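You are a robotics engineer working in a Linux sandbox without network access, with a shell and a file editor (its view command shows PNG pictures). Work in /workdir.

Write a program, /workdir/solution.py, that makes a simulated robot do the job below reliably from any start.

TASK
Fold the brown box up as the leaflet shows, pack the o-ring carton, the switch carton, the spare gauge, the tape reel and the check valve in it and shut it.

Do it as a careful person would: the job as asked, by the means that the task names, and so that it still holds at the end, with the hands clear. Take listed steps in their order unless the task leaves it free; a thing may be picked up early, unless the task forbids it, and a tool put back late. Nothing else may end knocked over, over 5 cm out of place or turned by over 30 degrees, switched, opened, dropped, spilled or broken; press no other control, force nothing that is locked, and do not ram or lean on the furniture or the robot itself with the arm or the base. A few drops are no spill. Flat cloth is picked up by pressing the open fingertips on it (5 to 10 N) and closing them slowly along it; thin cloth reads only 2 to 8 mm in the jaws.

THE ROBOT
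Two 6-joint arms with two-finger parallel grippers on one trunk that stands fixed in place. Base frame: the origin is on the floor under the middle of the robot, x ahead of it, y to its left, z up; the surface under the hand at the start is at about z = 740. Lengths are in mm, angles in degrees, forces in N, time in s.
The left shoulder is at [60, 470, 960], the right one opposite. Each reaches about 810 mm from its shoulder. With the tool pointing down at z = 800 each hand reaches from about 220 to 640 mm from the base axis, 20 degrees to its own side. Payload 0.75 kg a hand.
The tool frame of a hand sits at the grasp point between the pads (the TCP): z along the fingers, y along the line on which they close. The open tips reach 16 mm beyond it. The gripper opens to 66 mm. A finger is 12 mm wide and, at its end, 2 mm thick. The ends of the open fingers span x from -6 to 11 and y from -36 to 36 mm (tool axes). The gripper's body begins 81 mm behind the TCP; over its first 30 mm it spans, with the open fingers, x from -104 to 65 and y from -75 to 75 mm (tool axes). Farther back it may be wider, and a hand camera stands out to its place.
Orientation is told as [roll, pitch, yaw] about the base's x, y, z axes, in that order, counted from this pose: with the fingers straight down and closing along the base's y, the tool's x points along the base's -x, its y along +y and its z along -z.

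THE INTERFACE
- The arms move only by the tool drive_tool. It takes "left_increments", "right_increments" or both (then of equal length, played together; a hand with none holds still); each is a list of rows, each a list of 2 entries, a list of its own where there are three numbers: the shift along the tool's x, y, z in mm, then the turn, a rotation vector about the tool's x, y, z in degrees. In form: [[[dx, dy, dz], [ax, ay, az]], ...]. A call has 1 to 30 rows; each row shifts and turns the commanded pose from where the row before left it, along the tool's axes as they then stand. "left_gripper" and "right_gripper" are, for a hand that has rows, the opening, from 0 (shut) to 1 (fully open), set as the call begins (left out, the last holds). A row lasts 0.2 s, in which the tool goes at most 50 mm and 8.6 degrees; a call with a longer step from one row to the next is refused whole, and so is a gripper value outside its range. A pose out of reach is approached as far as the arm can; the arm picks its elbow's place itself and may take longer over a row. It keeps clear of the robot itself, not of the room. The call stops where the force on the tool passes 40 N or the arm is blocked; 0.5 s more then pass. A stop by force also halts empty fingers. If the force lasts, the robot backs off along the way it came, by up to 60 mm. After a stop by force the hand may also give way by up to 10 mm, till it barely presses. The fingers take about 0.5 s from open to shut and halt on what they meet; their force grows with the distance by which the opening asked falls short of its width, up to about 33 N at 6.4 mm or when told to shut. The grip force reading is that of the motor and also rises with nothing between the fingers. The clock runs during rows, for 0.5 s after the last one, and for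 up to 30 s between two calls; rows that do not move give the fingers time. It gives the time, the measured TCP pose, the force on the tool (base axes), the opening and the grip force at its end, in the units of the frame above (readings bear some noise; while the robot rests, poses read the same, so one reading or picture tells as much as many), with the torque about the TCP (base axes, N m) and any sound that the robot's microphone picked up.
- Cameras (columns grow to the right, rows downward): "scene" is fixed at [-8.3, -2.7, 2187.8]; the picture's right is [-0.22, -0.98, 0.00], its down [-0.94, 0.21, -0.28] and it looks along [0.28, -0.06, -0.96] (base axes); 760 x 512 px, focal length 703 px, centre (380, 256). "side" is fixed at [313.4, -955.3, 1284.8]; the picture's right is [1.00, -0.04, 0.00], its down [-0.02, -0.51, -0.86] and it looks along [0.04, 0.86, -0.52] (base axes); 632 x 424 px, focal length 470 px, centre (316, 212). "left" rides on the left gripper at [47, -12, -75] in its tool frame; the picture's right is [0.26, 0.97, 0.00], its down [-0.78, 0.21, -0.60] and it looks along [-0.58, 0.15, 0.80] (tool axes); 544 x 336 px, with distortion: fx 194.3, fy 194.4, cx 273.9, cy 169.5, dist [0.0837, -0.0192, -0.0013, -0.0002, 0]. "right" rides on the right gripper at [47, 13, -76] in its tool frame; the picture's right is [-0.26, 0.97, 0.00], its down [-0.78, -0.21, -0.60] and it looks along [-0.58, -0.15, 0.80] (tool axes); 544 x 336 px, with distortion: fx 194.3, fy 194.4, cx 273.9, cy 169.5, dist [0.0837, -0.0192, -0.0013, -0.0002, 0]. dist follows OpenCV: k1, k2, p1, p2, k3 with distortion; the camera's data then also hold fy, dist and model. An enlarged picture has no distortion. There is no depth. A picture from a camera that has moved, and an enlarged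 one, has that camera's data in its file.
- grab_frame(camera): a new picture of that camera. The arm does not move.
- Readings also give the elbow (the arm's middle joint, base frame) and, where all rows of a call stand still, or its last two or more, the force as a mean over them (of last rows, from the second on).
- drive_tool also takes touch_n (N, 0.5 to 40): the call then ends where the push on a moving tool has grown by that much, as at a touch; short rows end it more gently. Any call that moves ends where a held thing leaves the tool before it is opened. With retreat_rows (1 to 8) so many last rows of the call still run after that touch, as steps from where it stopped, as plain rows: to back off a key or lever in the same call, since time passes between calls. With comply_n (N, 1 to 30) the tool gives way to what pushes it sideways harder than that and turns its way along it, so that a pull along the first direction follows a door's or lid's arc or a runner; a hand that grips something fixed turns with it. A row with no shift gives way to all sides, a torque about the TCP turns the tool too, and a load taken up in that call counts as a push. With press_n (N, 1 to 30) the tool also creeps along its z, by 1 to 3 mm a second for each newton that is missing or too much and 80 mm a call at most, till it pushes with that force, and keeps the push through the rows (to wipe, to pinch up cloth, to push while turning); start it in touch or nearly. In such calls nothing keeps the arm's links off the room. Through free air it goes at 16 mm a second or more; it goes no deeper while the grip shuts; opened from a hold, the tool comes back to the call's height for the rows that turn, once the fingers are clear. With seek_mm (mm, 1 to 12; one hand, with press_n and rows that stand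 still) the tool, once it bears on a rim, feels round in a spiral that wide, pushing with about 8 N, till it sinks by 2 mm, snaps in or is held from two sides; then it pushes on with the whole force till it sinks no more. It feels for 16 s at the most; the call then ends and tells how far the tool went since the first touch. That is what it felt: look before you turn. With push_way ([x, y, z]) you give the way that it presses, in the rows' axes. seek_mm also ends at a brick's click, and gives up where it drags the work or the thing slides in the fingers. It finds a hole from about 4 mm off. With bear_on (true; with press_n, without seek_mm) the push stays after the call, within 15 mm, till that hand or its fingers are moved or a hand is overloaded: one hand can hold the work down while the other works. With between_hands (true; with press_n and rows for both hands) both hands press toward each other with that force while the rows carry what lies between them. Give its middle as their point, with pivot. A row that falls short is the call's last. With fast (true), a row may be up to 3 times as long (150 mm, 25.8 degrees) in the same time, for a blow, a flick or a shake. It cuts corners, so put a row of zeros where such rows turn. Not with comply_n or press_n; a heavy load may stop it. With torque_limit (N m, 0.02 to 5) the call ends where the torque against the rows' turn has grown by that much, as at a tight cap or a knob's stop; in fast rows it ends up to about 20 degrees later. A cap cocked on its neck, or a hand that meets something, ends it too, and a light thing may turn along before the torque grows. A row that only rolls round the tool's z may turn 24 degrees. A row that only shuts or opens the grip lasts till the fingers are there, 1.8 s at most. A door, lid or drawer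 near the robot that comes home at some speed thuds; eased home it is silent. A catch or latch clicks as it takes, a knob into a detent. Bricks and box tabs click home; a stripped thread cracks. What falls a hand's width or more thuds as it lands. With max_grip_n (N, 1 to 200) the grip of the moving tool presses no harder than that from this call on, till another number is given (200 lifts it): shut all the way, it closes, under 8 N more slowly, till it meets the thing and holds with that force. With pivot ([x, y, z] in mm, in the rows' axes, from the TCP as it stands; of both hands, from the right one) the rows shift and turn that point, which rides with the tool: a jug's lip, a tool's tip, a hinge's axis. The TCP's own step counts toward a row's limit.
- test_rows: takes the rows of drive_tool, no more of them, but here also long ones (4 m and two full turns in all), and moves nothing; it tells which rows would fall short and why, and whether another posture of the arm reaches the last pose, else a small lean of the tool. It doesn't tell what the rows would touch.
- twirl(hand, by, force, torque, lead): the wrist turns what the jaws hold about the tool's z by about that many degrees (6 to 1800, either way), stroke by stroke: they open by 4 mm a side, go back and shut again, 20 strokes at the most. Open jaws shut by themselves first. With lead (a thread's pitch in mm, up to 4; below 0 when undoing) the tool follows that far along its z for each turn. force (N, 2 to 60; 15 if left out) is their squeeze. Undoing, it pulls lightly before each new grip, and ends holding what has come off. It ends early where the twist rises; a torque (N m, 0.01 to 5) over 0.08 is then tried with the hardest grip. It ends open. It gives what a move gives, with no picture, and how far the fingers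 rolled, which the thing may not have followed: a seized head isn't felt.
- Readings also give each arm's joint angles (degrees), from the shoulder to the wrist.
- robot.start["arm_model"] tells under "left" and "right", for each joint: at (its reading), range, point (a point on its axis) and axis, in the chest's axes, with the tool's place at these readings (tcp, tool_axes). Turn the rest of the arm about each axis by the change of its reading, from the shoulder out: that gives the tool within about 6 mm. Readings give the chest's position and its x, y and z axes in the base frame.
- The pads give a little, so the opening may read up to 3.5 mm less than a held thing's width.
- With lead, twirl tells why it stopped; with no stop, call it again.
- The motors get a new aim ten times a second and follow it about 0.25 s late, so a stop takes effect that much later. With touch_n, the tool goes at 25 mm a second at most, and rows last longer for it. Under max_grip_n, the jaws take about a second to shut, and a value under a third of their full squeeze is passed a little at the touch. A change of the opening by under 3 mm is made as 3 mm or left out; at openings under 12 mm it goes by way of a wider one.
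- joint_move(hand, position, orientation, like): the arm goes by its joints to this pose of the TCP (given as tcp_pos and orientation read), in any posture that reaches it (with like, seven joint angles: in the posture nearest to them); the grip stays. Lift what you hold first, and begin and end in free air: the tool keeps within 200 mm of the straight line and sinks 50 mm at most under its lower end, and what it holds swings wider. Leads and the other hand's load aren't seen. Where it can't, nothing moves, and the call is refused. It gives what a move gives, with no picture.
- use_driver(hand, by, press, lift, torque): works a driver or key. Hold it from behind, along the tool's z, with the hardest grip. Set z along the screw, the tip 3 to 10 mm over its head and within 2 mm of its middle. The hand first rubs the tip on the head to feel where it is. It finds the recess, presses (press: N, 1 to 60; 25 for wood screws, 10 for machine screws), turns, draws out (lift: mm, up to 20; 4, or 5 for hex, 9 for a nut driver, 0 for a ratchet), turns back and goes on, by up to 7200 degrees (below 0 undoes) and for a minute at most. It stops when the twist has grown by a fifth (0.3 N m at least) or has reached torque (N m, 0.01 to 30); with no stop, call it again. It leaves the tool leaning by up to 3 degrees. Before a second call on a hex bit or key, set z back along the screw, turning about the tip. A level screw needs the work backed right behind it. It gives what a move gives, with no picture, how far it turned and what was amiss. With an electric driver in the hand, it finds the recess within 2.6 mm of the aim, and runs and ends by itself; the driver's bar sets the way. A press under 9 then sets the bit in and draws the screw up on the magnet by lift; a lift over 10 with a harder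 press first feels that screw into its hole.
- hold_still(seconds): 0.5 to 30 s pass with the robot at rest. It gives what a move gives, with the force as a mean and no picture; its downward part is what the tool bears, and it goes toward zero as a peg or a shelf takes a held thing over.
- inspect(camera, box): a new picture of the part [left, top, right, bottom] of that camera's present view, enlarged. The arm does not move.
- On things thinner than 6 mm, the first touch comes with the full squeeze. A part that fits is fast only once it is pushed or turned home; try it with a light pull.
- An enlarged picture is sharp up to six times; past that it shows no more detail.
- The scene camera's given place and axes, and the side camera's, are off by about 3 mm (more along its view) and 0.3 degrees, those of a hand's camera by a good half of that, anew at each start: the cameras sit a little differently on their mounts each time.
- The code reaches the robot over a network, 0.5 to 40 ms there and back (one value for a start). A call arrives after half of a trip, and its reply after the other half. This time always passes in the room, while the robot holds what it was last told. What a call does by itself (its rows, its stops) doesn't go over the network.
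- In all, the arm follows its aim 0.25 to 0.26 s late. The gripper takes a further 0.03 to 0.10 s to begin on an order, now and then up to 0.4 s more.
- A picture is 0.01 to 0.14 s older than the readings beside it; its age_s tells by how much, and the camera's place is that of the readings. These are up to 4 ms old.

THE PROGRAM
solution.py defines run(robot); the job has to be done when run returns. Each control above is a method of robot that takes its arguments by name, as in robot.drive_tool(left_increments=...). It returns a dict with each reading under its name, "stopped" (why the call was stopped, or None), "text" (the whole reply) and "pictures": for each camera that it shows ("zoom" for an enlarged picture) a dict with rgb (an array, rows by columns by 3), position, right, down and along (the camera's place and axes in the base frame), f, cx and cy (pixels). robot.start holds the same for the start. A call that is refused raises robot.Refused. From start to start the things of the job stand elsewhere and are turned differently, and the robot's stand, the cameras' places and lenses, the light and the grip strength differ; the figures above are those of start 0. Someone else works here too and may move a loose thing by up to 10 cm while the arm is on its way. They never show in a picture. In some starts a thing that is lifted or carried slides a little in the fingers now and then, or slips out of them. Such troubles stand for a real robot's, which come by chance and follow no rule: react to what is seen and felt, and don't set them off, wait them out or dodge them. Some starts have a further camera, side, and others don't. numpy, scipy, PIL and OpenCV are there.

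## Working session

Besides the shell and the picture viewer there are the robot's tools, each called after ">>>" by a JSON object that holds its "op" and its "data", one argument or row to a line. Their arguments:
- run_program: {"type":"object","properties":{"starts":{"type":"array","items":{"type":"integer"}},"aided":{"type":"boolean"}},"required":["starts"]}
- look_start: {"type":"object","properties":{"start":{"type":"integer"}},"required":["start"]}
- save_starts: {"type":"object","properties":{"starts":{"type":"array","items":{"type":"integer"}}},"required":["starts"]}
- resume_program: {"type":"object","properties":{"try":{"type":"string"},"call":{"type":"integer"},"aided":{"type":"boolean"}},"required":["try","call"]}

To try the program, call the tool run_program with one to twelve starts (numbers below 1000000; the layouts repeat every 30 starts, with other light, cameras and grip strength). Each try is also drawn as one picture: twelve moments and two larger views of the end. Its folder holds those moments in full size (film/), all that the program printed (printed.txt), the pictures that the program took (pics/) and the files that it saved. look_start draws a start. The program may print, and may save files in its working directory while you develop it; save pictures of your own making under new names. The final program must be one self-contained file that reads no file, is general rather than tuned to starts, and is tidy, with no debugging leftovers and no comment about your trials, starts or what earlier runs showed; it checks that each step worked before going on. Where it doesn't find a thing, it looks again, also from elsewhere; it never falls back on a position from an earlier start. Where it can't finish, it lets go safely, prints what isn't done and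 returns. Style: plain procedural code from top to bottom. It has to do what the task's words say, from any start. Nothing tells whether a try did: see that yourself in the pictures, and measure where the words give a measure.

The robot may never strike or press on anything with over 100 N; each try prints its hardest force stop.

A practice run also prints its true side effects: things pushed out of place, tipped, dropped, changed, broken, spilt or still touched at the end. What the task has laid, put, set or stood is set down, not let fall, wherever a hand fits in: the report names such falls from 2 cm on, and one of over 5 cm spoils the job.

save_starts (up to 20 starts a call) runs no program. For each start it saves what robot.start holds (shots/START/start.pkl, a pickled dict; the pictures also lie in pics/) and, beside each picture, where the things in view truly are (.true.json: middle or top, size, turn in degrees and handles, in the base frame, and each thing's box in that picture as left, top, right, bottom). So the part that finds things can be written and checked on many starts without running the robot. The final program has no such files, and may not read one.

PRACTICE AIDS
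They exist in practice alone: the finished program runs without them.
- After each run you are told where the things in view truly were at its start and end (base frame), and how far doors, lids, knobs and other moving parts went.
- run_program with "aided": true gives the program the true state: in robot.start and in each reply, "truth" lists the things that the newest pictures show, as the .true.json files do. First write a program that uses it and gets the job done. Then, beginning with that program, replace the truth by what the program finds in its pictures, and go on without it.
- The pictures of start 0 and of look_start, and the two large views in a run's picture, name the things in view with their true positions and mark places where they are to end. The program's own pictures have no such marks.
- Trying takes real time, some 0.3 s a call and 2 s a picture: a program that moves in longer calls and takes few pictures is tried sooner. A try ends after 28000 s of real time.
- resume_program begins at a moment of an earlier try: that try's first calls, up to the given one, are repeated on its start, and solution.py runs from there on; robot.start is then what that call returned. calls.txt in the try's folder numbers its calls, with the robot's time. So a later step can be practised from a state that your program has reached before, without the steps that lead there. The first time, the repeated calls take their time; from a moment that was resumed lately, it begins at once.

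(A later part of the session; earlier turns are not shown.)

```bash
cd /workdir; cat see.py dev.py tools.py
```

```text
def opening(hand):
    return S.reply[hand + "_gripper_width"]


def note_mounts(start):
    """Each hand camera's pose in its tool's axes."""
    S.mount, S.slip = {}, {hand: np.zeros(3) for hand in HANDS}
    for hand in HANDS:
        (p, R), (axes, eye) = forward(hand, read_joints(hand))[:2], camera_of(start["pictures"][hand])
        S.mount[hand] = (R.T @ axes, R.T @ (eye - p))


def hand_view(hand):
    """A view from a hand's camera, with the joint angles at which it was taken."""
    reply = S.robot.grab_frame(camera=hand)
    heard(reply)
    picture = reply["pictures"][hand]
    axes, eye = camera_of(picture)
    R = Rotation.from_matrix(axes @ S.mount[hand][0].T).as_matrix()
    p = eye - R @ S.mount[hand][1]
    q = inverse(hand, p, R)[0]
    hulls = hand_hulls(*true_pose(hand, q), opening(hand))[:2] + arm_hulls(other(hand))
    view = view_of(picture, hand_camera(hand, q + S.offset[hand]), hulls)
    view.hand, view.q = hand, q
    return view


def hand_camera(hand, q):
    p, R = forward(hand, q)[:2]
    return R @ S.mount[hand][0], p + R @ (S.mount[hand][1] + S.slip[hand])


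def scene_view(centre=None, half=0.0):
    """A view from the overhead camera: all of it, or enlarged about a place."""
    if centre is None:
        reply = S.robot.grab_frame(camera="scene")
        S.scene = picture = reply["pictures"]["scene"]
    else:
        corners = project(S.scene, shifted(camera_of(S.scene), S.scene_error),
                          centre + half * np.array([[1, 0, 0], [0, 1, 0], [-1, 0, 0], [0, -1, 0]]))
        middle, radius = corners.mean(0), np.linalg.norm(corners - corners.mean(0), axis=1).max()
        limit = np.array(S.scene["rgb"].shape[1::-1])
        box = np.concatenate([np.clip(middle - radius, 0, limit - 20), np.clip(middle + radius, 20, limit)])
        reply = S.robot.inspect(camera="scene", box=box.astype(int).tolist())
        picture = reply["pictures"]["zoom"]
    heard(reply)
    view = view_of(picture, shifted(camera_of(picture), S.scene_error), arm_hulls("left") + arm_hulls("right"))
    view.hand = None
    return view


def from_above(view, image, z, step):
    """An image of a view laid out on a level plane; also the x and y of its rows and columns."""
    xs, ys = np.arange(100, 900, step), np.arange(-700, 700, step)
    grid = np.stack([*np.meshgrid(xs, ys, indexing="ij"), np.full((len(xs), len(ys)), z)], -1)
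    pixels = project(view.picture, view.camera, grid.reshape(-1, 3)).reshape(len(xs), len(ys), 2)
    return cv2.remap(image, pixels.astype(np.float32), None, cv2.INTER_LINEAR), xs, ys


def search_box(view):
    """Find the box, folded as it is known to be, anywhere on the table."""
    score, xs, ys = from_above(view, view.brown, TABLE, 4.0)
    score, best = np.pad(score, 100), (-np.inf,)
    for yaw in range(0, 360, 3):
        shape = np.zeros((201, 201), np.uint8)
        for name, (R, t) in placed({**S.box, "x": 0, "y": 0, "yaw": yaw}).items():
            corners = np.array(PANELS[name][3]) @ R[:2, :2].T + t[:2]
            cv2.fillConvexPoly(shape, np.round(corners[:, ::-1] / 4 + 100).astype(np.int32), 1)
        pattern = 2.0 * shape - cv2.dilate(shape, np.ones((9, 9)))
        _, value, _, (column, row) = cv2.minMaxLoc(cv2.matchTemplate(score, pattern.astype(np.float32), cv2.TM_CCORR))
        best = max(best, (value / abs(pattern).sum(), xs[row], ys[column], yaw))
    S.box.update(x=best[1], y=best[2], yaw=best[3])
    return best[0] > 0.5


def correct(hand, change):
    """Take a hand's joints to be off by so much more."""
    arm = S.arm[hand]
    loaded = inverse(hand, *arm.goal[:2])[0] + change
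    S.offset[hand] = S.offset[hand] + change
    arm.goal = (*forward(hand, loaded)[:2], arm.goal[2])


def fit_box(views, spreads, reaches):
    """Fit the named measures of the box to views, and with them the joints of the hands that took them."""
    names, before = list(spreads), dict(S.box)

    def model(numbers):
        box = {**before, **{name: before[name] + change for name, change in zip(names, numbers)}}
        return box, [hand_camera(view.hand, view.q + S.offset[view.hand] + slack) if view.hand else shifted(view.camera, slack)
                     for view, slack in zip(views, numbers[len(names):].reshape(-1, 6))]
    slack = [[0.15, 0.3, 0.3, 0.6, 0.6, 0.6] if view.hand else [0.01, 0.01, 0.01, 0.2, 0.2, 0.2] for view in views]
    numbers, doubt, agree = fit(views, model, [*spreads.values(), *np.ravel(slack)], reaches)
    S.box, cameras = model(numbers)
    seen(views, cameras, numbers[len(names):], agree)
    for view, slack in zip(views, numbers[len(names):].reshape(-1, 6)):
        if view.hand:
            correct(view.hand, slack)
    return agree


def outline_fits(view, poses):
    """How well the box's outline covers the brown in a view and leaves the table free, in square mm."""
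    shape = np.zeros(view.brown.shape, np.uint8)
    for name, (R, t) in poses.items():
        corners = np.array(PANELS[name][3], float) @ R[:, :2].T + t
        cv2.fillConvexPoly(shape, np.round(project(view.picture, view.camera, corners) * 8).astype(np.int32), 1, shift=3)
    return view.brown[shape > 0].sum() * (np.linalg.norm(view.camera[1] - box_point(0, 0)) / view.picture["f"]) ** 2


def scan(views, name, low, high):
    """Set a fold to the angle at which the outline and edges of all that hangs on it fit best."""
    angles, scores = np.arange(low, high + 1, 2.0), []
    for angle in angles:
        poses = placed({**S.box, name: angle})
        scores.append(sum(outline_fits(view, poses) / 16 + sum(len(found[1]) for found in find_edges(view, view.camera, poses, 2, family(name)))
                          for view in views) - 0.1 * abs(angle - S.box[name]))
    S.box[name] = angles[np.argmax(np.convolve(np.pad(scores, 1, "edge"), [1, 2, 1], "valid"))]


def bent():
    return [name for name in list(PANELS)[1:] if S.box[name]]


def look_over(*changed):
    """With the hands out of the way, see from above where the box lies and how these folds stand."""
    park()
    poses = placed(S.box)
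    points = np.vstack([GRIDS[name] @ R.T + t for name, (R, t) in poses.items()])
    middle = (points.min(0) + points.max(0)) / 2
    views = [scene_view(middle, np.linalg.norm(points - middle, axis=1).max() + 10)]
    spreads = {"x": 8, "y": 8, "yaw": 3, **{name: 10 if name in changed else 2 for name in bent()}}
    fit_box(views, spreads, (16, 10, 6, 3))
    if changed:
        R, t = placed(S.box)[changed[0]]
        views.append(scene_view(R @ GRIDS[changed[0]].mean(0) + t, 150))
    for name in changed:
        scan(views, name, -70 if "ear" in name else 0.01, S.box[name] + 40)
    return fit_box(views, spreads, (4, 3, 2))


def look_close(*hands):
    """Bring these hands and the box to agree, by the hands' own cameras."""
    return fit_box([hand_view(hand) for hand in hands], {"x": 1.5, "y": 1.5, "yaw": 0.4, **dict.fromkeys(bent(), 3)}, (10, 6, 4, 3))


def seen(views, cameras, slack=None, agree=None):
    pass


def finger_slip(hand, views):
    """How far a hand's camera sits off its stated place, from the outline of the open fingertips."""
    points, along = [], []
    for s in (1, -1):
        corners = np.array([(10.1, s * 45.2, -22), (6.5, s * 33, 0), (-4, s * 33, 0), (-11.8, s * 35.1, -22)])
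        for a, b in zip(corners, corners[1:]):
            points += list(np.linspace(a, b, 12)[2:-2])
            along += [s * unit(a - b)] * 8
    points, picture, (axes, eye) = np.array(points), views[0].picture, S.mount[hand]
    bright = np.max([view.picture["rgb"].max(2) for view in views], 0).astype(np.float32)
    dark = np.clip(1.25 - 1.5 * bright / np.median(bright[:100]), 0, 1)
    slip = np.zeros(3)
    for reach in (14, 8, 4, 3):
        pixels, normal = normals(picture, (axes, eye + slip), points, np.array(along))
        pixels, good = edge_near(dark, pixels, normal, reach)
        slip = least_squares(lambda d: np.r_[((project(picture, (axes, eye + d), points) - pixels) * normal).sum(1)[good], d / 8],
                             slip, loss="soft_l1", f_scale=0.5).x
    return slip


def park(hands=HANDS):
    """Take hands up and out to their own sides."""
    poses = {hand: (np.array([330.0, -SENSE[hand] * 560, 1020.0]), lean(SENSE[hand] * 10, 5)) for hand in hands}
    away = [hand for hand in hands if np.linalg.norm(S.arm[hand].goal[0] - poses[hand][0]) > 40]
    for hand in away:
        rise(hand)
    if away:
        drive({hand: swing(hand, poses[hand]) for hand in away})
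    for hand in away:
        take_over(hand)


def rise(hand, height=830.0):
    p = S.arm[hand].goal[0]
    if p[2] < height - 1:
        move(hand, (p, None, np.zeros(3)), p + (height - p[2]) * UP, wait=0)


def calibrate():
    """Find the blank, and learn from it how far the joints and cameras are off."""
    S.scene_error, S.box = np.zeros(6), flat_box(0, 0, 0)
    park()
    if not any(search_box(scene_view()) for _ in range(3)):
        raise Trouble("the blank is not to be seen")
    fit_box([scene_view()], {"x": 10, "y": 10, "yaw": 4}, (10, 6, 3, 2))
    overhead, views = scene_view(box_point(0, 70), 330), []
    for hand in HANDS:
        s = -SENSE[hand]
        for x, y, z, facing, azimuth, tilt in ((330, 280, 880, -50, 0, 0), (480, 210, 850, -115, -45, 15), (440, 60, 860, -90, -10, 25),
                                               (310, 70, 850, -15, -90, 20), (330, 150, 890, -45, 135, 15), (380, 200, 830, -75, -100, 25)):
            R = lean(s * azimuth, tilt, s * (azimuth - facing))
            drive({hand: swing(hand, (np.array([x, s * y + 0.5 * S.box["y"], z]), R))}, {hand: 66}, wait=4)
            views.append(hand_view(hand))
        S.slip[hand] = finger_slip(hand, views[-6:])
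        park([hand])

    def model(numbers):
        offset = dict(zip(HANDS, (numbers[3:9], numbers[9:15])))
        box = flat_box(*(numbers[:3] + [S.box[name] for name in POSE]))
        return box, [hand_camera(view.hand, view.q + offset[view.hand]) for view in views]
    numbers, _, agree = fit(views, model, [8, 8, 0.6] + [1, 1.5, 1.5, 3, 3, 3] * 2, (36, 30, 22, 14, 8, 5, 3, 3))
    S.box, cameras = model(numbers)
    seen(views, cameras)
    if sum(agree.values()) < 600:
        raise Trouble("the hand cameras do not show the blank")
    correct("left", numbers[3:9])
    correct("right", numbers[9:15])
    S.scene_error = fit([overhead], lambda numbers: (S.box, [shifted(overhead.camera, numbers)]),
                        [0.3, 0.3, 0.3, 3, 3, 6], (30, 20, 10, 5, 3))[0]
import pickle,json,time
np.set_printoptions(precision=1,suppress=True,linewidth=170)
TR={}
def heard(r):
    for t in r.get('truth',[]): TR[t['name']]=t
    for l in r['text'].split('\n'):
        if not l.startswith(('time_s','left_','right_','chest','left joints allow','right joints allow','taken','stops so far')) and 'times;' not in l: print('  !!',l[:200])
SHORT={'right side':'side+','left side':'side-','right front ear':'front ear+','left front ear':'front ear-','right back ear':'back ear+','left back ear':'back ear-','front wall':'front','wall top':'rim','inner wall':'inner','back wall':'back','lid':'lid','lid flap':'flap','right lid wing':'wing+','left lid wing':'wing-'}
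AB=lambda n:''.join(w[0] for w in n[:-1].split()).upper()+n[-1] if n[-1] in '+-' else n
def true_angles(): return {SHORT[n[10:]]:t['now'] for n,t in TR.items() if 'now' in t}
LAST={}
def angles():
    ta=true_angles(); b=TR.get('brown box'); r=' '.join('%s=%.0f'%(AB(n),a) for n,a in ta.items() if abs(a-LAST.get(n,0))>.9); LAST.update({n:a for n,a in ta.items() if abs(a-LAST.get(n,0))>.9})
    if b:
        v=np.r_[b['centre'],b['yaw']]
        if abs(wrap(v-LAST.get('b',0))).max()>.9: LAST['b']=v; r+=' box %s'%v
    return r
def show(h,tag=''):
    p,R=where(h); b=TR.get('brown box',{}); g=S.arm[h].goal
    print(tag,h[0],'d',p-g[0],'rot',np.degrees(rotvec(R@g[1].T)),'F',np.array(S.reply.get(h+'_mean force',S.reply[h+'_contact_force'])),'w',S.reply[h+'_gripper_width'],S.reply[h+'_grasp_force'],'|',angles())
def proj(pic,P):
    D=np.asarray(P,float)-np.asarray(pic['position']); z=D@pic['along']
    return pic['cx']+pic['f']*(D@pic['right'])/z,pic['cy']+pic['f']*(D@pic['down'])/z
CAMS={}
def zoom(cam,P,half):
    if cam not in CAMS: CAMS[cam]=S.robot.start['pictures'].get(cam) or S.robot.grab_frame(camera=cam)['pictures'][cam]
    pic=CAMS[cam]; P=np.array(P,float); u,v=proj(pic,P); w=pic['f']*half/np.linalg.norm(P-pic['position']); H,W=pic['rgb'].shape[:2]
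    r=S.robot.inspect(camera=cam,box=[int(max(0,u-w)),int(max(0,v-w*.67)),int(min(W,u+w)),int(min(H,v+w*.67))]); heard(r)
    return r['pictures']['zoom']
NS=[0]
def snap(tag,half=170,hand=None):
    NS[0]+=1; im=np.ascontiguousarray(zoom('side',(S.arm[hand].goal[0]+box_point(0,0,30))/2 if hand else box_point(0,0,30),half)['rgb'][...,::-1]); im=cv2.resize(im,(600,400),interpolation=cv2.INTER_AREA)
    cv2.putText(im,tag,(4,18),0,.6,(0,0,255),2); cv2.imwrite('snap%02d.png'%NS[0],im)
    if hand: show(hand,tag)
    else: print(tag,angles())
def overlay(view,camera,box,reach=3,scale=None):
    scale=scale or (2 if view.picture['rgb'].shape[1]<600 else 1)
    im=view.picture['rgb'].copy(); im[np.isnan(view.card),2]+=40
    im=cv2.resize(im,None,fx=scale,fy=scale,interpolation=cv2.INTER_CUBIC); poses=placed(box)
    for name,(R,t) in poses.items():
        P=np.c_[np.array(PANELS[name][3],float),np.zeros(len(PANELS[name][3]))]; P[:,2]=1.5*np.sign((camera[1]-t)@R[:,2])
        P=np.concatenate([np.linspace(a,b,14) for a,b in zip(P,np.roll(P,-1,0))])@R.T+t
        ok=((P-camera[1])@camera[0][:,2]>20)&(first_hit(poses,camera[1],P,name)>.97)
        px=(project(view.picture,camera,P)+.5)*scale-.5
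        for a,b,o,o2 in zip(px,px[1:],ok,ok[1:]):
            if o and o2 and abs(a).max()<5000 and abs(b).max()<5000: cv2.line(im,tuple((a*16).astype(int)),tuple((b*16).astype(int)),(0,255,0),1,cv2.LINE_AA,4)
    for name,local,px,n in find_edges(view,camera,poses,reach):
        for p in px: cv2.circle(im,tuple(((p+.5)*scale-.5).round().astype(int)),1,(255,0,0),-1)
    return im
def sheet(ims,cols,name='v/a.png',width=None):
    if width: ims=[cv2.resize(i,(width,int(i.shape[0]*width/i.shape[1])),interpolation=cv2.INTER_AREA) for i in ims]
    h=max(i.shape[0] for i in ims); w=max(i.shape[1] for i in ims); out=np.zeros((h*-(-len(ims)//cols),w*cols,3),np.uint8)
    for k,i in enumerate(ims): out[k//cols*h:k//cols*h+i.shape[0],k%cols*w:k%cols*w+i.shape[1]]=i
    cv2.imwrite(name,out[...,::-1])
NV=[0]
def seen(views,cameras,slack=None,agree=None):
    NV[0]+=1; sheet([overlay(v,c,S.box) for v,c in zip(views,cameras)],min(3,len(views)),'look%02d.jpg'%NV[0],660)
    b=TR.get('brown box'); ta=true_angles()
    if b: print('look%02d'%NV[0],''.join((v.hand or 's')[0] for v in views),sum(agree.values()) if agree else '',np.concatenate([np.zeros(0)]+[k for v,k in zip(views,slack.reshape(-1,6)) if v.hand]) if slack is not None else '','err',np.array([S.box['x']-b['centre'][0],S.box['y']-b['centre'][1],wrap(S.box['yaw']-b['yaw'])]),' '.join('%s=%.0f(%.0f)'%(AB(n),S.box[n],ta.get(n,0)) for n in list(PANELS)[1:] if abs(S.box[n]-ta.get(n,0))>3.5 and n not in ('rim','inner')))
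class Counted:
    def __init__(s,robot,n=0): s.r,s.n,s.start,s.Refused=robot,n,robot.start,robot.Refused
    def __getattr__(s,k):
        def f(**a):
            r=getattr(s.r,k)(**a); s.n+=1; return r
        return f
def save(tag):
    d=dict(vars(S)); r=d.pop('robot'); pickle.dump((d,TR,CAMS,r.n),open(f'state_{tag}.pkl','wb')); print('== saved',tag,'at call',r.n)
def load(robot,run,tag):
    d,t,c,n=pickle.load(open(f'/workdir/runs/{run}/state_{tag}.pkl','rb')); vars(S).update(d); TR.update(t); CAMS.update(c); S.robot=Counted(robot,n); S.clicks=0; angles()

def true_things():
    S.things={}
    for n,t in TR.items():
        if not n.startswith('brown'):
            g=np.mgrid[-.5:.51:.25,-.5:.51:.25,-.5:.51:.5].reshape(3,-1).T*t['size']; S.things[n]=g@rot_z(np.radians(t['yaw'])).T+t['centre']
def note(*a): print(*a)
def why(hand,poses):
    solved=[inverse(hand,p,R) for p,R,_ in poses]; q=np.array([s[0] for s in solved])
    c=np.vstack([p+(lambda c:c[c[:,2]<-1])(hand_solid(w)[1])@R.T for p,R,w in poses])
    return 'span %.0f lift %.0f pitch %.0f..%.0f r4 %.0f..%.0f r6 %.0f..%.0f jump %.0f plat %.0f tab %.0f'%(max(s[1] for s in solved),q[:,1].max(),q[:,4].min(),q[:,4].max(),q[:,3].min(),q[:,3].max(),q[:,5].min(),q[:,5].max(),abs(np.diff(q,axis=0)).max(),np.maximum(c[:,0]-175,c[:,2]-855).min(),c[:,2].min()-TABLE)
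for f in ('core','box','plan','see','ops','dev'): exec(open(f'/workdir/{f}.py').read())
import json,time
MOUNT={'left':(turn([-31.15,-23.97,72.4],1),np.array([44.8,-12.55,-91.6])),'right':(turn([-25.64,-33.35,100.78],1),np.array([44.6,12.25,-91.8]))}
def hand_from(h,pic):
    c=camera_of(pic); U,_,V=np.linalg.svd(c[0]@MOUNT[h][0].T); R=U@V; return c[1]-R@MOUNT[h][1],R
```

```bash
cd /workdir; cat ops.py
```

```text
SHIFTS = {"side+": (-70, -35, 0, 35, 70), "side-": (-70, -35, 0, 35, 70), "inner": (-22, 0, 22),
          "wing+": (-45, -20, 10), "wing-": (-10, 20, 45), "flap": (-50, 0, 50)}
WIDTH = {"side+": 52.9, "side-": 52.9, "inner": 51.2, "wing+": 44.5, "wing-": 44.5, "flap": 44.5}
REST = np.zeros(3)


def sprung(angle):
    """Where a crease comes to rest after being bent this far."""
    return max(0.0, 0.58 * angle - 8)


def crease(name, shift=0.0):
    """A point on a crease, so far along it from the panel's middle; the ways out, up and along."""
    parent, point, way, _ = PANELS[name]
    R, t = placed(S.box)[parent]
    out, middle = np.array([*way, 0.0]), GRIDS[name].mean(0)
    along = np.cross(out, UP)
    place = np.array([*point, 0.0])
    return R @ (place + along * ((middle - place) @ along + shift)) + t, R @ out, R[:, 2], R @ along


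def raised(pose, height=55.0):
    return (pose[0] + height * UP, *pose[1:])


def slants(shifts):
    """Ways for either hand to stand across a crease, each with how much it is disliked."""
    return [((slant / 45) ** 2 + (shift / 90) ** 2, hand, shift, slant, flip)
            for hand in HANDS for shift in shifts for slant in range(-35, 36, 7) for flip in (1, -1)]


def others_than(name):
    return card_points(S.box, [n for n in PANELS if n not in family(name)]), 0, 12


def go(poses, grips=None):
    """Bring hands from where they wait to poses over the work."""
    drive({hand: swing(hand, raised(pose, 40)[:2]) + line((pose[0] + 40 * UP, pose[1], REST), (*pose[:2], REST), 20)
           for hand, pose in poses.items()}, {hand: pose[2] for hand, pose in poses.items()}, wait=3)


def pinch_pose(name, shift, slant, flip, angle, width):
    """One fingertip just inside a crease, the other beyond the panel's edge and turned up by an angle."""
    point, out, up, along = crease(name, shift)
    tip = point - 7 * out + (1.5 + 5 * abs(np.sin(np.radians(slant)))) * up
    T = turn(along, angle)
    return tip + T @ out * width / 2, T @ frame(turn(out, slant) @ -up, flip * out), width


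def plan_pinch(name):
    def poses(hand, *way):
        flat = pinch_pose(name, *way, -2.6, 66)
        return [raised(flat), flat] + [pinch_pose(name, *way, angle, 55) for angle in (21, 42)]
    options = [((slant / 10) ** 2 + (shift / 150) ** 2, hand, shift, slant, flip) for hand in HANDS
               for shift in SHIFTS[name] for slant in (-12, -8, -4, 0, 4, 8, 12) for flip in (1, -1)]
    return ranked(options, poses, [around(), others_than(name)])[0]


def pinch(name):
    """Start a flat panel: pinch it between its edge and its crease, and roll it up."""
    cost, (hand, *way) = plan_pinch(name)
    note("pinch", name, round(cost, 2), hand, way)

    def at(angle, width, push):
        return (*pinch_pose(name, *way, angle, width)[:2], -push * UP)
    span, trim = min(66, WIDTH[name] + 14), 0.0
    flat = -np.degrees(3 / span)
    go({hand: raised(pinch_pose(name, *way, flat, span), 30)})
    look_close(hand)
    move(hand, raised(at(flat, span, 0), 6), pace=8)
    settle(hand)
    move(hand, at(flat, span, 0), at(flat, span, 16), pace=4)
    for _ in range(3):
        y = where(hand)[1][:, 1]
        high = np.degrees(np.arcsin(y[2] * np.sign(y @ crease(name)[1]))) - flat
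        if abs(high) < 0.35:
            break
        trim -= np.clip(high, -2, 2)
        move(hand, at(flat + trim, span, 16))
    drive({hand: [at(flat + trim, WIDTH[name] + 7, 16)] * 6}, {hand: 30}, max_grip_n=12)
    width = opening(hand)
    show(hand, "shut %.1f %.1f" % (trim, high))
    if width > WIDTH[name] - 6:
        move(hand, *[at(angle + trim * (1 - angle / 42), width - angle / 12, 16 - angle / 6) for angle in range(0, 43, 3)], pace=6)
        show(hand, "rolled")
        S.box[name] = sprung(42) if opening(hand) > WIDTH[name] - 12 else 0.0
    p = S.arm[hand].goal[0]
    move(hand, (p + 3 * UP, None, REST), grip=min(66, opening(hand) + 6), pace=6, wait=0)
    move(hand, p + 10 * UP, p + 60 * UP, grip=66, pace=12, wait=0)


def hold_pose(hand, x, y, veer, tilt, roll):
    """Shut fingers standing on the card at a place given in the box's axes."""
    p = box_point(x, y, 3 + 3 * np.sin(np.radians(tilt)))
    away = p - SHOULDER[hand]
    return p, lean(np.degrees(np.arctan2(away[1], away[0])) + veer, tilt, roll), 0


def stands(hand, places):
    """Ways for a hand to stand on these places, each with how much it is disliked."""
    return [((tilt / 60) ** 2 + (veer / 80) ** 2, hand, x, y, veer, tilt, roll) for x, y in places
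            for veer in (-40, -20, 0, 20, 40) for tilt in (15, 25, 35, 45) for roll in (-90, 0, 90)]


def plan_hold(hand, places, card, partner):
    """How a hand can hold the box down, clear of the card and of the other hand."""
    def poses(*option):
        return [raised(hold_pose(*option)), hold_pose(*option)]
    return ranked(stands(hand, places), poses, [around(), (card, 2, 12), (hand_points(partner), 25, 60)])[0]


def plan_pair(options, poses_of, obstacles, places, card):
    """The best way for one hand to work while the other holds the box down."""
    ways, pairs = ranked(options, poses_of, obstacles), []
    for hand in HANDS:
        for cost, way in [w for w in ways if w[1][0] == hand][:3]:
            more, hold = plan_hold(other(hand), places, card, poses_of(*way))
            pairs.append((cost + more, way, hold))
    return min(pairs, key=lambda pair: pair[0])


def hold_down(hold, force):
    hand, (p, R, _) = hold[0], hold_pose(*hold)
    move(hand, (p + 8 * UP, R), pace=12, wait=0)
    move(hand, p, (p, R, -force * UP), pace=4)


def let_go(hand):
    p = S.arm[hand].goal[0]
    move(hand, (p, None, REST), p + 8 * UP, p + 60 * UP, pace=12, wait=0)


def between(goal, k):
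    """The box, part of the way from how it is to a goal."""
    return {**S.box, **{name: S.box[name] + k * (value - S.box[name]) for name, value in goal.items()}}


def drag(x, y, yaw):
    """Slide the box over the table under the fingertips of both hands."""
    goal = {"x": x, "y": y, "yaw": S.box["yaw"] + wrap(yaw - S.box["yaw"])}
    front = HANDS[int(np.cos(np.radians(S.box["yaw"])) > 0)]

    def spot(k, place):
        R, t = placed(between(goal, k))["base"]
        return R @ [*place, 0] + t

    def poses(hand, *hold):
        p, R, _ = hold_pose(hand, *hold)
        return [(p + spot(k, hold[:2]) - spot(0, hold[:2]) + z * UP, R, 0) for k, z in ((0, 55), (0, 0), (0.5, 0), (1, 0))]
    holds = {}
    for hand, places in ((front, [(0, -30)]), (other(front), [(0, 190)])):
        holds[hand] = ranked(stands(hand, places), poses, [around(), (card_points(S.box), 2, 12)])[0][1]
    note("drag", goal, holds)
    go({hand: raised(hold_pose(*hold), 40) for hand, hold in holds.items()})
    paths = {}
    for hand, hold in holds.items():
        p, R, _ = hold_pose(*hold)
        way = [p + spot(k, hold[1:3]) - spot(0, hold[1:3]) for k in np.linspace(0, 1, 21)]
        paths[hand] = [(p, R, -6 * UP)] + [(b, R, 2.8 * unit(b - a) - 6 * UP) for a, b in zip(way, way[1:])]
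    drive({hand: route(hand, [path[0][0] + 6 * UP], 12) for hand, path in paths.items()}, wait=0)
    drive({hand: route(hand, [path[0][0], path[0]], 4) for hand, path in paths.items()}, wait=1)
    drive({hand: route(hand, path[1:], 30) for hand, path in paths.items()})
    drive({hand: route(hand, [(path[-1][0], None, REST), path[-1][0] + 8 * UP, path[-1][0] + 60 * UP], 12) for hand, path in paths.items()}, wait=0)
    S.box.update(goal)


def bend_pose(name, box, shift, slant, flip, lap):
    """The outer finger behind a panel of the box as it would stand, lapping the panel's edge."""
    _, point, way, _ = PANELS[name]
    R, t = placed(box)[name]
    way, middle = np.array([*way, 0.0]), GRIDS[name].mean(0)
    along, out = np.cross(way, UP), placed(box)["base"][0] @ way
    edge = R @ (np.array([*point, -1.5]) + along * (middle @ along + shift) + WIDTH[name] * way) + t
    tip = edge - lap * (UP if R @ way @ out > 0 else R @ way)
    tip[2] = max(tip[2], TABLE + 4) + 5 * abs(np.sin(np.radians(slant)))
    return tip - 33 * out, frame(turn(out, slant) @ -UP, flip * out), 66


def plan_bend(name, goal):
    root = next(iter(goal))
    states = [between(goal, k) for k in np.linspace(0, 1, 5)]
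    card = np.vstack([card_points(box) for box in states])
    y0 = 0 if PANELS[root][0] == "base" else 215
    places = [(x, y0 + y) for x in (-60, 0, 60) for y in (-60, 60)]

    def poses(hand, *way):
        path = [bend_pose(name, box, *way, 10) for box in states]
        return [raised(path[0])] + path
    return plan_pair(slants(SHIFTS[name]), poses, [around(), others_than(root)], places, card)


def bend(name, goal):
    """With the box held down, push a panel by its edge till the creases stand at the goal's angles."""
    cost, (hand, *way), hold = plan_bend(name, goal)
    note("bend", name, round(cost, 2), hand, way, hold)
    root = next(iter(goal))
    go({hand: raised(bend_pose(name, S.box, *way, 0), 25), hold[0]: raised(hold_pose(*hold), 60)})
    look_close(hand)
    hold_down(hold, 15)
    hinge, out, _, along = crease(root)

    def at(k, lap, effort=1.0):
        box = between(goal, k)
        p, R, _ = bend_pose(name, box, *way, lap)
        arm = p + 33 * out - hinge
        arm -= (arm @ along) * along
        push = (1.0 * box[root] + 15) * np.cross(along, arm) / (arm @ arm) - 2.2 * max(0.0, unit(arm) @ out) * out
        return p, R, effort * push
    lap = min(14, bend_pose(name, S.box, 0, 0, 1, 0)[0][2] - TABLE - 3)
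    p, R, _ = at(0, lap)
    move(hand, (p + 7 * out + 25 * UP, R), p + 7 * out, pace=8)
    move(hand, at(0, lap, 0), *[at(k, lap) for k in np.linspace(0, 0.5, 16)], pace=4)
    move(hand, *[at(k, lap) for k in np.linspace(0.5, 1, 16)], pace=4)
    for _ in range(4):
        p, R, push = S.arm[hand].goal
        high = where(hand)[0][2] - p[2]
        show(hand, "press %.1f" % push[2])
        if high < 1 or push[2] < -22:
            break
        move(hand, (p, R, push - min(7.0, 2.5 * high) * UP))
    snap("far", 150, hand)
    move(hand, *[at(k, lap, max(0.0, 2.5 * k - 1.5)) for k in np.linspace(1, 0.35, 10)], pace=8, wait=0)
    move(hand, S.arm[hand].goal[0] + 5 * out, S.arm[hand].goal[0] + 5 * out + 50 * UP, pace=12, wait=0)
    let_go(hold[0])
    S.box.update({crease: sprung(angle) for crease, angle in goal.items()})


def ear_pose(name, hand, veer, tilt, flip, angle, width):
    """Fingers astride an ear that stands at an angle, leaning along it away from their shoulder."""
    side = PANELS[name][0]
    sx, sy = np.sign(GRIDS[name].mean(0)[:2])
    R, t = placed({**S.box, name: angle, side: 90})[name]
    p = R @ [sx * 132, sy * (83.25 + 46), 0] + t
    across = placed({**S.box, name: max(angle, -15), side: 90})[name][0][:, 2]
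    away = p - SHOULDER[hand]
    z = lean(np.degrees(np.arctan2(away[1], away[0])) + veer, tilt)[:, 2]
    return p, frame(z - (z @ across) * across, flip * across), width


def plan_ear(name, far):
    def poses(*way):
        first = ear_pose(name, *way, S.box[name], 36)
        return [raised(first), first] + [ear_pose(name, *way, angle, 11) for angle in np.linspace(max(S.box[name], -15), far, 9)]
    options = [((tilt / 30) ** 2, hand, veer, tilt, flip) for hand in HANDS
               for veer, tilt in [(0, 0)] + [(v, t) for v in (-40, 0, 40) for t in (12, 24)] for flip in (1, -1)]
    card = np.vstack([card_points({**S.box, name: angle}) for angle in (S.box[name], 60, 120)])
    return plan_pair(options, poses, [around(), others_than(PANELS[name][0])], [(x, y) for x in (-55, 0, 55) for y in (-55, 0, 55)], card)


def fold_ear(name, far):
    """With the box held down, take an ear between the fingers and turn it well past square so that it stays."""
    cost, way, hold = plan_ear(name, far)
    hand, side = way[0], PANELS[name][0]
    note("ear", name, round(cost, 2), way, hold)

    def at(angle, effort):
        return (*ear_pose(name, *way, angle, 0)[:2], effort * placed({**S.box, name: angle})[name][0][:, 2])
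    lie = crease(side)[1] * 45 * np.cos(np.radians(S.box[side]))
    p, R, _ = at(S.box[name], 0)
    go({hand: (p + lie + 50 * UP, R, 36), hold[0]: raised(hold_pose(*hold), 70)})
    look_close(hand)
    hold_down(hold, 12)
    p, R, _ = at(S.box[name], 0)
    first = max(S.box[name], -15)
    move(hand, (p + lie + 25 * UP, R), p + lie, at(first, 0), pace=8, wait=1)
    move(hand, grip=5.5, wait=7)
    show(hand, "forked")
    move(hand, *[at(angle, np.clip(angle / 150, 0.2, 0.5)) for angle in np.linspace(first, far, 26)], pace=8)
    snap("far", 150, hand)
    move(hand, *[at(angle, 0) for angle in np.linspace(far, 88, 12)], pace=8, wait=0)
    p = S.arm[hand].goal[0]
    move(hand, grip=0, wait=4, max_grip_n=10)
    hinge, _, _, along = crease(side)
    T = turn(along, 9)
    move(hand, (hinge + T @ (p - hinge), T @ S.arm[hand].goal[1], -2 * UP), pace=2)
    show(hand, "pressed")
    move(hand, (S.arm[hand].goal[0], None, REST), grip=16, wait=2)
    move(hand, p + 6 * UP, p + 60 * UP, pace=12, wait=0)
    let_go(hold[0])
    S.box.update({name: 87.0, side: 90.0})


# How the front wall rolls: its own angle, that of each of the two creases above it, and the hand's tilt.
ROLL = np.array([(0, 8, 40), (20, 12, 40), (58, 19, 40), (88, 28, 40), (91, 48, 38), (91, 66, 18), (91, 78, 0)], float)


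def roll_state(k):
    front, upper, tilt = (np.interp(k, range(len(ROLL)), column) for column in ROLL.T)
    lead = max(0.0, 1 - k / 2) * S.box["inner"] / 2
    return {**S.box, "front": front, "rim": upper - lead, "inner": upper + lead}, tilt


def roll_pose(shift, slant, flip, k, width=None):
    """The inner finger on the inner wall's outer face and, without a width, the outer one behind the front wall."""
    box, tilt = roll_state(k)
    R, t = placed(box)["inner"]
    hinge, out, _, along = crease("front")
    T, wall = turn(along, -tilt), -R[:, 1]
    back = turn(along, 22 - tilt) @ UP
    edge = R @ [shift, -197.5, -1.5] + t
    tip = edge - 15 * back + 2 * T @ out if np.cross(wall, back) @ along > 0 else edge - np.interp(k, (3, 4, 6), (15, 18, 13)) * wall
    tip -= back * min(0.0, tip[2] - TABLE - 3)
    if width is None:
        inward = placed(box)["front"][0][:, 2]
        width = min(60.0, 6 - ((tip - hinge) @ inward + 1.5) / (T @ out @ inward))
    return tip + T @ out * width / 2, T @ frame(turn(out, slant) @ -UP, flip * out), width, R[:, 2]


def plan_roll():
    def poses(hand, *way):
        path = [roll_pose(*way, k, width)[:3] for k, width in ((0, 0), (1, 0), (2, 60), (3, 60), (4, None), (5, None), (6, None))]
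        return [raised(path[0])] + path
    card = np.vstack([card_points(roll_state(k)[0]) for k in (0, 3, 4)])
    options = [((slant / 12) ** 2 + (shift / 60) ** 2, hand, shift, slant, flip)
               for hand in HANDS for shift in (-20, 0, 20) for slant in (-12, -6, 0, 6, 12) for flip in (1, -1)]
    return plan_pair(options, poses, [around(), others_than("front")], [(x, y) for x in (-40, 0, 40) for y in (30, 60)], card)


def roll_front():
    """With the box held down, raise the front wall, roll the inner wall over the ears and squeeze its tabs home."""
    cost, (hand, *way), hold = plan_roll()
    note("roll", round(cost, 2), hand, way, hold)
    out = crease("front")[1]

    def at(k, width, effort=1.0):
        p, R, _, push = roll_pose(*way, k, width)
        return p, R, effort * (1.0 * push - 2.0 * max(0.0, 1 - k / 2) * out)
    p, R, _ = at(0, 0)
    go({hand: (p + 10 * out + 40 * UP, R, 0), hold[0]: raised(hold_pose(*hold), 70)})
    look_close(hand)
    hold_down(hold, 15)
    p, R, _ = at(0, 0)
    move(hand, (p + 10 * out + 20 * UP, R), p + 10 * out, pace=8)
    move(hand, at(0, 0, 0), *[at(k, 0) for k in np.linspace(0, 1.6, 20)], pace=4)
    for k, width in ((1.7, 15), (1.8, 30), (1.9, 45), (2, 60)):
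        move(hand, at(k, width), pace=8, grip=width, wait=1)
    snap("open", 150, hand)
    move(hand, *[at(k, 60) for k in np.linspace(2, 3, 16)], pace=5)
    snap("3", 150, hand)
    for k in (3.3, 3.6, 4, 4.33, 4.67, 5, 5.33, 5.67, 6):
        move(hand, at(k, None, 0.5), pace=4, grip=roll_pose(*way, k)[2], wait=1)
        if k in (4, 5, 6):
            snap(str(k), 150, hand)
    p, R, _ = at(6, None)
    p[2] = TABLE + 8
    move(hand, (p + 2 * out, R, -3 * UP), pace=4, grip=roll_pose(*way, 6)[2] + 8)
    snap("low", 150, hand)
    p += out * ((crease("front")[0] - 3.4 * out - p) @ out)
    move(hand, (p, None, REST), pace=3, grip=0, wait=7, max_grip_n=200)
    snap("shut", 150, hand)
    move(hand, p, p, p + 65 * UP, pace=10, grip=30, wait=0)
    rim = box_point(-way[0] * 0, -81.5, 57)
    move(hand, rim + 12 * UP, grip=0, wait=5)
    move(hand, rim, (rim, None, -26 * UP), pace=3)
    show(hand, "rim")
    let_go(hand)
    let_go(hold[0])
    S.box.update({name: 90.0 for name in ("front", "rim", "inner", "side+", "side-", "front ear+", "front ear-")})


# How the lid comes over: the angles of the back wall and of the lid's own crease.
SWING = np.array([(0, 0), (30, 20), (60, 31), (85, 36), (90, 52), (90, 71), (90, 79), (90, 90)], float)


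def lid_state(k, flap=None):
    back, lid = (np.interp(k, range(len(SWING)), column) for column in SWING.T)
    return {**S.box, "back": back, "lid": lid, "flap": S.box["flap"] if flap is None else flap}


def front_hand():
    return HANDS[int(np.cos(np.radians(S.box["yaw"])) > 0)]


def clash(poses, boxes, skip):
    """How near a hand comes to the card, other than the panels it is to touch, as both move."""
    names = [name for name in PANELS if name not in skip]
    return shortfall(min(room(pose, card_points(box, names)) for pose, box in zip(poses, boxes)), 0, 10)


def wing_pose(wing, along, first, last, flip, k, width=10):
    """Fingers astride a wing, tilting farther as the lid comes over."""
    poses = placed(lid_state(k))
    (R, t), axes, tilt = poses[wing], poses["base"][0], np.radians(first + (last - first) * k / 3)
    p = R @ [np.sign(GRIDS[wing][0, 0]) * (97 + 20), 139.6 + along, 0] + t
    return p, frame(axes @ [0, np.sin(tilt), -np.cos(tilt)], flip * axes[:, 0]), width


def poke_pose(name, box, spot, way, veer, tilt, roll):
    """Shut fingertips on a spot of a panel's outer face, leaning toward the box's back (1) or front (-1)."""
    R, t = placed(box)[name]
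    axes = lean(S.box["yaw"] + 90 * way + veer, tilt, roll)
    return R @ [*spot, -1.5 - abs(R[:, 2] @ axes) @ [5.5, 2, 0]] + t, axes, 0


def plan_lid():
    """How one hand swings the lid over by a wing, the other pushes it on, and the first tucks the flap in."""
    front, back = front_hand(), other(front_hand())
    swings, pushes, tucks = [lid_state(k) for k in range(4)], [lid_state(k) for k in (3, 4, 5, 7)], [lid_state(5), lid_state(5, 108), lid_state(6, 104)]

    def swing_poses(hand, *way):
        return [raised(wing_pose(*way, 0, 30))] + [wing_pose(*way, k) for k in range(4)]

    def push_poses(hand, along, *way):
        return [poke_pose("lid", box, (0, 139.6 + along), -1, *way) for box in pushes]

    def tuck_poses(hand, *way):
        return [poke_pose("flap", box, (0, 302.5 + 25), 1, *way) for box in tucks]
    leans = [(veer, tilt, roll) for veer in (-30, -15, 0, 15, 30) for tilt in (40, 50, 60) for roll in (-90, 0, 90, 180)]
    ways = [(wing, along, first, last, flip) for wing in ("wing+", "wing-") for along in (70, 95, 120)
            for first in (25, 40, 50) for last in (60, 70, 80) for flip in (1, -1)]
    swing = ranked([(clash(swing_poses(front, *way)[1:], swings, way[:1]), front, *way) for way in ways], swing_poses, [around()])[0]
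    tuck = ranked([((way[0] / 30) ** 2 + clash(tuck_poses(front, *way), tucks, ["flap"]), front, *way) for way in leans], tuck_poses, [around()])[0]
    busy = hand_points(swing_poses(*swing[1])[-1:] + tuck_poses(*tuck[1]))
    push = ranked([((way[0] / 40) ** 2, back, 100, *way) for way in leans], push_poses, [around()])[0]
    return swing[0] + tuck[0] + push[0], swing[1], push[1], tuck[1]


def shut_lid():
    """Swing the lid over, guide its flap in behind the front wall and press it shut."""
    cost, (front, *swing_way), (back, along, *push_way), (_, *tuck_way) = plan_lid()
    note("lid", round(cost, 2), swing_way, push_way, tuck_way)

    def push(k, gap=0.0):
        p, R, _ = poke_pose("lid", lid_state(k), (0, 139.6 + along), -1, *push_way)
        return p - gap * placed(lid_state(k))["lid"][0][:, 2], R

    def tuck(k, flap, gap=0.0, force=0.0):
        box = lid_state(k, flap)
        (p, R, _), inward = poke_pose("flap", box, (0, 302.5 + 25), 1, *tuck_way), placed(box)["flap"][0][:, 2]
        return p - gap * inward, R, force * inward
    p, R, _ = wing_pose(*swing_way, 0)
    go({front: (p - 50 * R[:, 2], R, 30)})
    look_close(front)
    move(front, wing_pose(*swing_way, 0)[:2], pace=8)
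    move(front, grip=0, wait=7, max_grip_n=8)
    snap("grip", 250, front)
    for k in (1, 2, 3):
        move(front, *[wing_pose(*swing_way, j)[:2] for j in np.linspace(k - 1, k, 12)], pace=8)
        snap("swing", 250, front)
    go({back: (*push(3, 60), 0)})
    move(back, push(3, 10), push(3, 1), pace=8)
    snap("met", 250, back)
    p, R, _ = S.arm[front].goal
    move(front, grip=24, wait=3)
    move(front, p - 70 * R[:, 2], pace=12, wait=0)
    snap("left", 250, back)
    drive({front: swing(front, tuck(5, None, 60)[:2])}, {front: 0})
    for k in (4, 5):
        move(back, *[push(j) for j in np.linspace(k - 1, k, 8)], pace=5)
        snap("push", 200, back)
    S.box.update(lid_state(5))
    look_close(front)
    move(front, tuck(5, None, 10), pace=8, wait=0)
    move(front, *[tuck(5, flap, 0, (flap - 55) / 35) for flap in np.linspace(S.box["flap"], 108, 12)], pace=4)
    snap("tucked", 150, front)
    steps = np.linspace(0, 1, 8)
    drive({front: route(front, [tuck(5 + j, 108 - 4 * j, 0, 1.5) for j in steps], 4), back: route(back, [push(5 + j) for j in steps], 4)})
    snap("in", 150, front)
    p, R, _ = S.arm[front].goal
    move(front, (p - 40 * R[:, 2], R, REST), pace=8, wait=0)
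    move(back, *[push(k) for k in np.linspace(6, 7, 6)], (push(7)[0], None, -8 * UP), pace=4)
    snap("pressed", 150, back)
    let_go(back)
    S.box.update(lid_state(7, 90), **{"wing+": 90, "wing-": 90})
```

```bash
cd /workdir; cat solution.py; ls runs | tail -20; ls shots | head -40
```

```text
for f in ('core','box','plan','see','ops','dev'): exec(open(f'/workdir/{f}.py').read())
def run(robot):
    S.reply=robot.start; note_mounts(robot.start); heard(robot.start); begin(Counted(robot)); calibrate()
    data={'full':scene_view(),'zoom':{},'hand':{}}
    save('cal')
    names=['o-ring carton','tape reel','switch carton','spare gauge','check valve']
    for n in names:
        if n in TR: data['zoom'][n]=scene_view(np.array(TR[n]['centre']),110)
    for n in names:
        if n not in TR: continue
        t=TR[n]; c=np.array(t['centre']); h=HANDS[int(c[1]<0)]; a=c-SHOULDER[h]; d=np.hypot(*a[:2]); az=np.degrees(np.arctan2(a[1],a[0]))
        yaw=t['yaw']+(90 if t['size'][1]>t['size'][0] else 0)
        R=lean(az,np.clip((d-500)/4,0,40),(az-yaw+90)%180-90)
        drive({h:swing(h,(c-70*R[:,2],R))},{h:66},wait=4); data['hand'][n]=hand_view(h); rise(h,880)
    for v in [data['full'],*data['zoom'].values(),*data['hand'].values()]: v.card=v.brown=None
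    data['truth']=dict(TR); data['box']=dict(S.box)
    pickle.dump(data,open('data.pkl','wb'))
039_start11
040_start11
041_start11
042_start11
043_start11
044_start11
045_start11
046_start11
047_start11
048_start11
049_start11
050_start11
051_start11
052_start0
052_start13
052_start17
052_start18
052_start4
052_start7
052_start8
0
1
10
11
12
13
14
15
16
17
18
19
2
3
4
5
6
7
8
9
```

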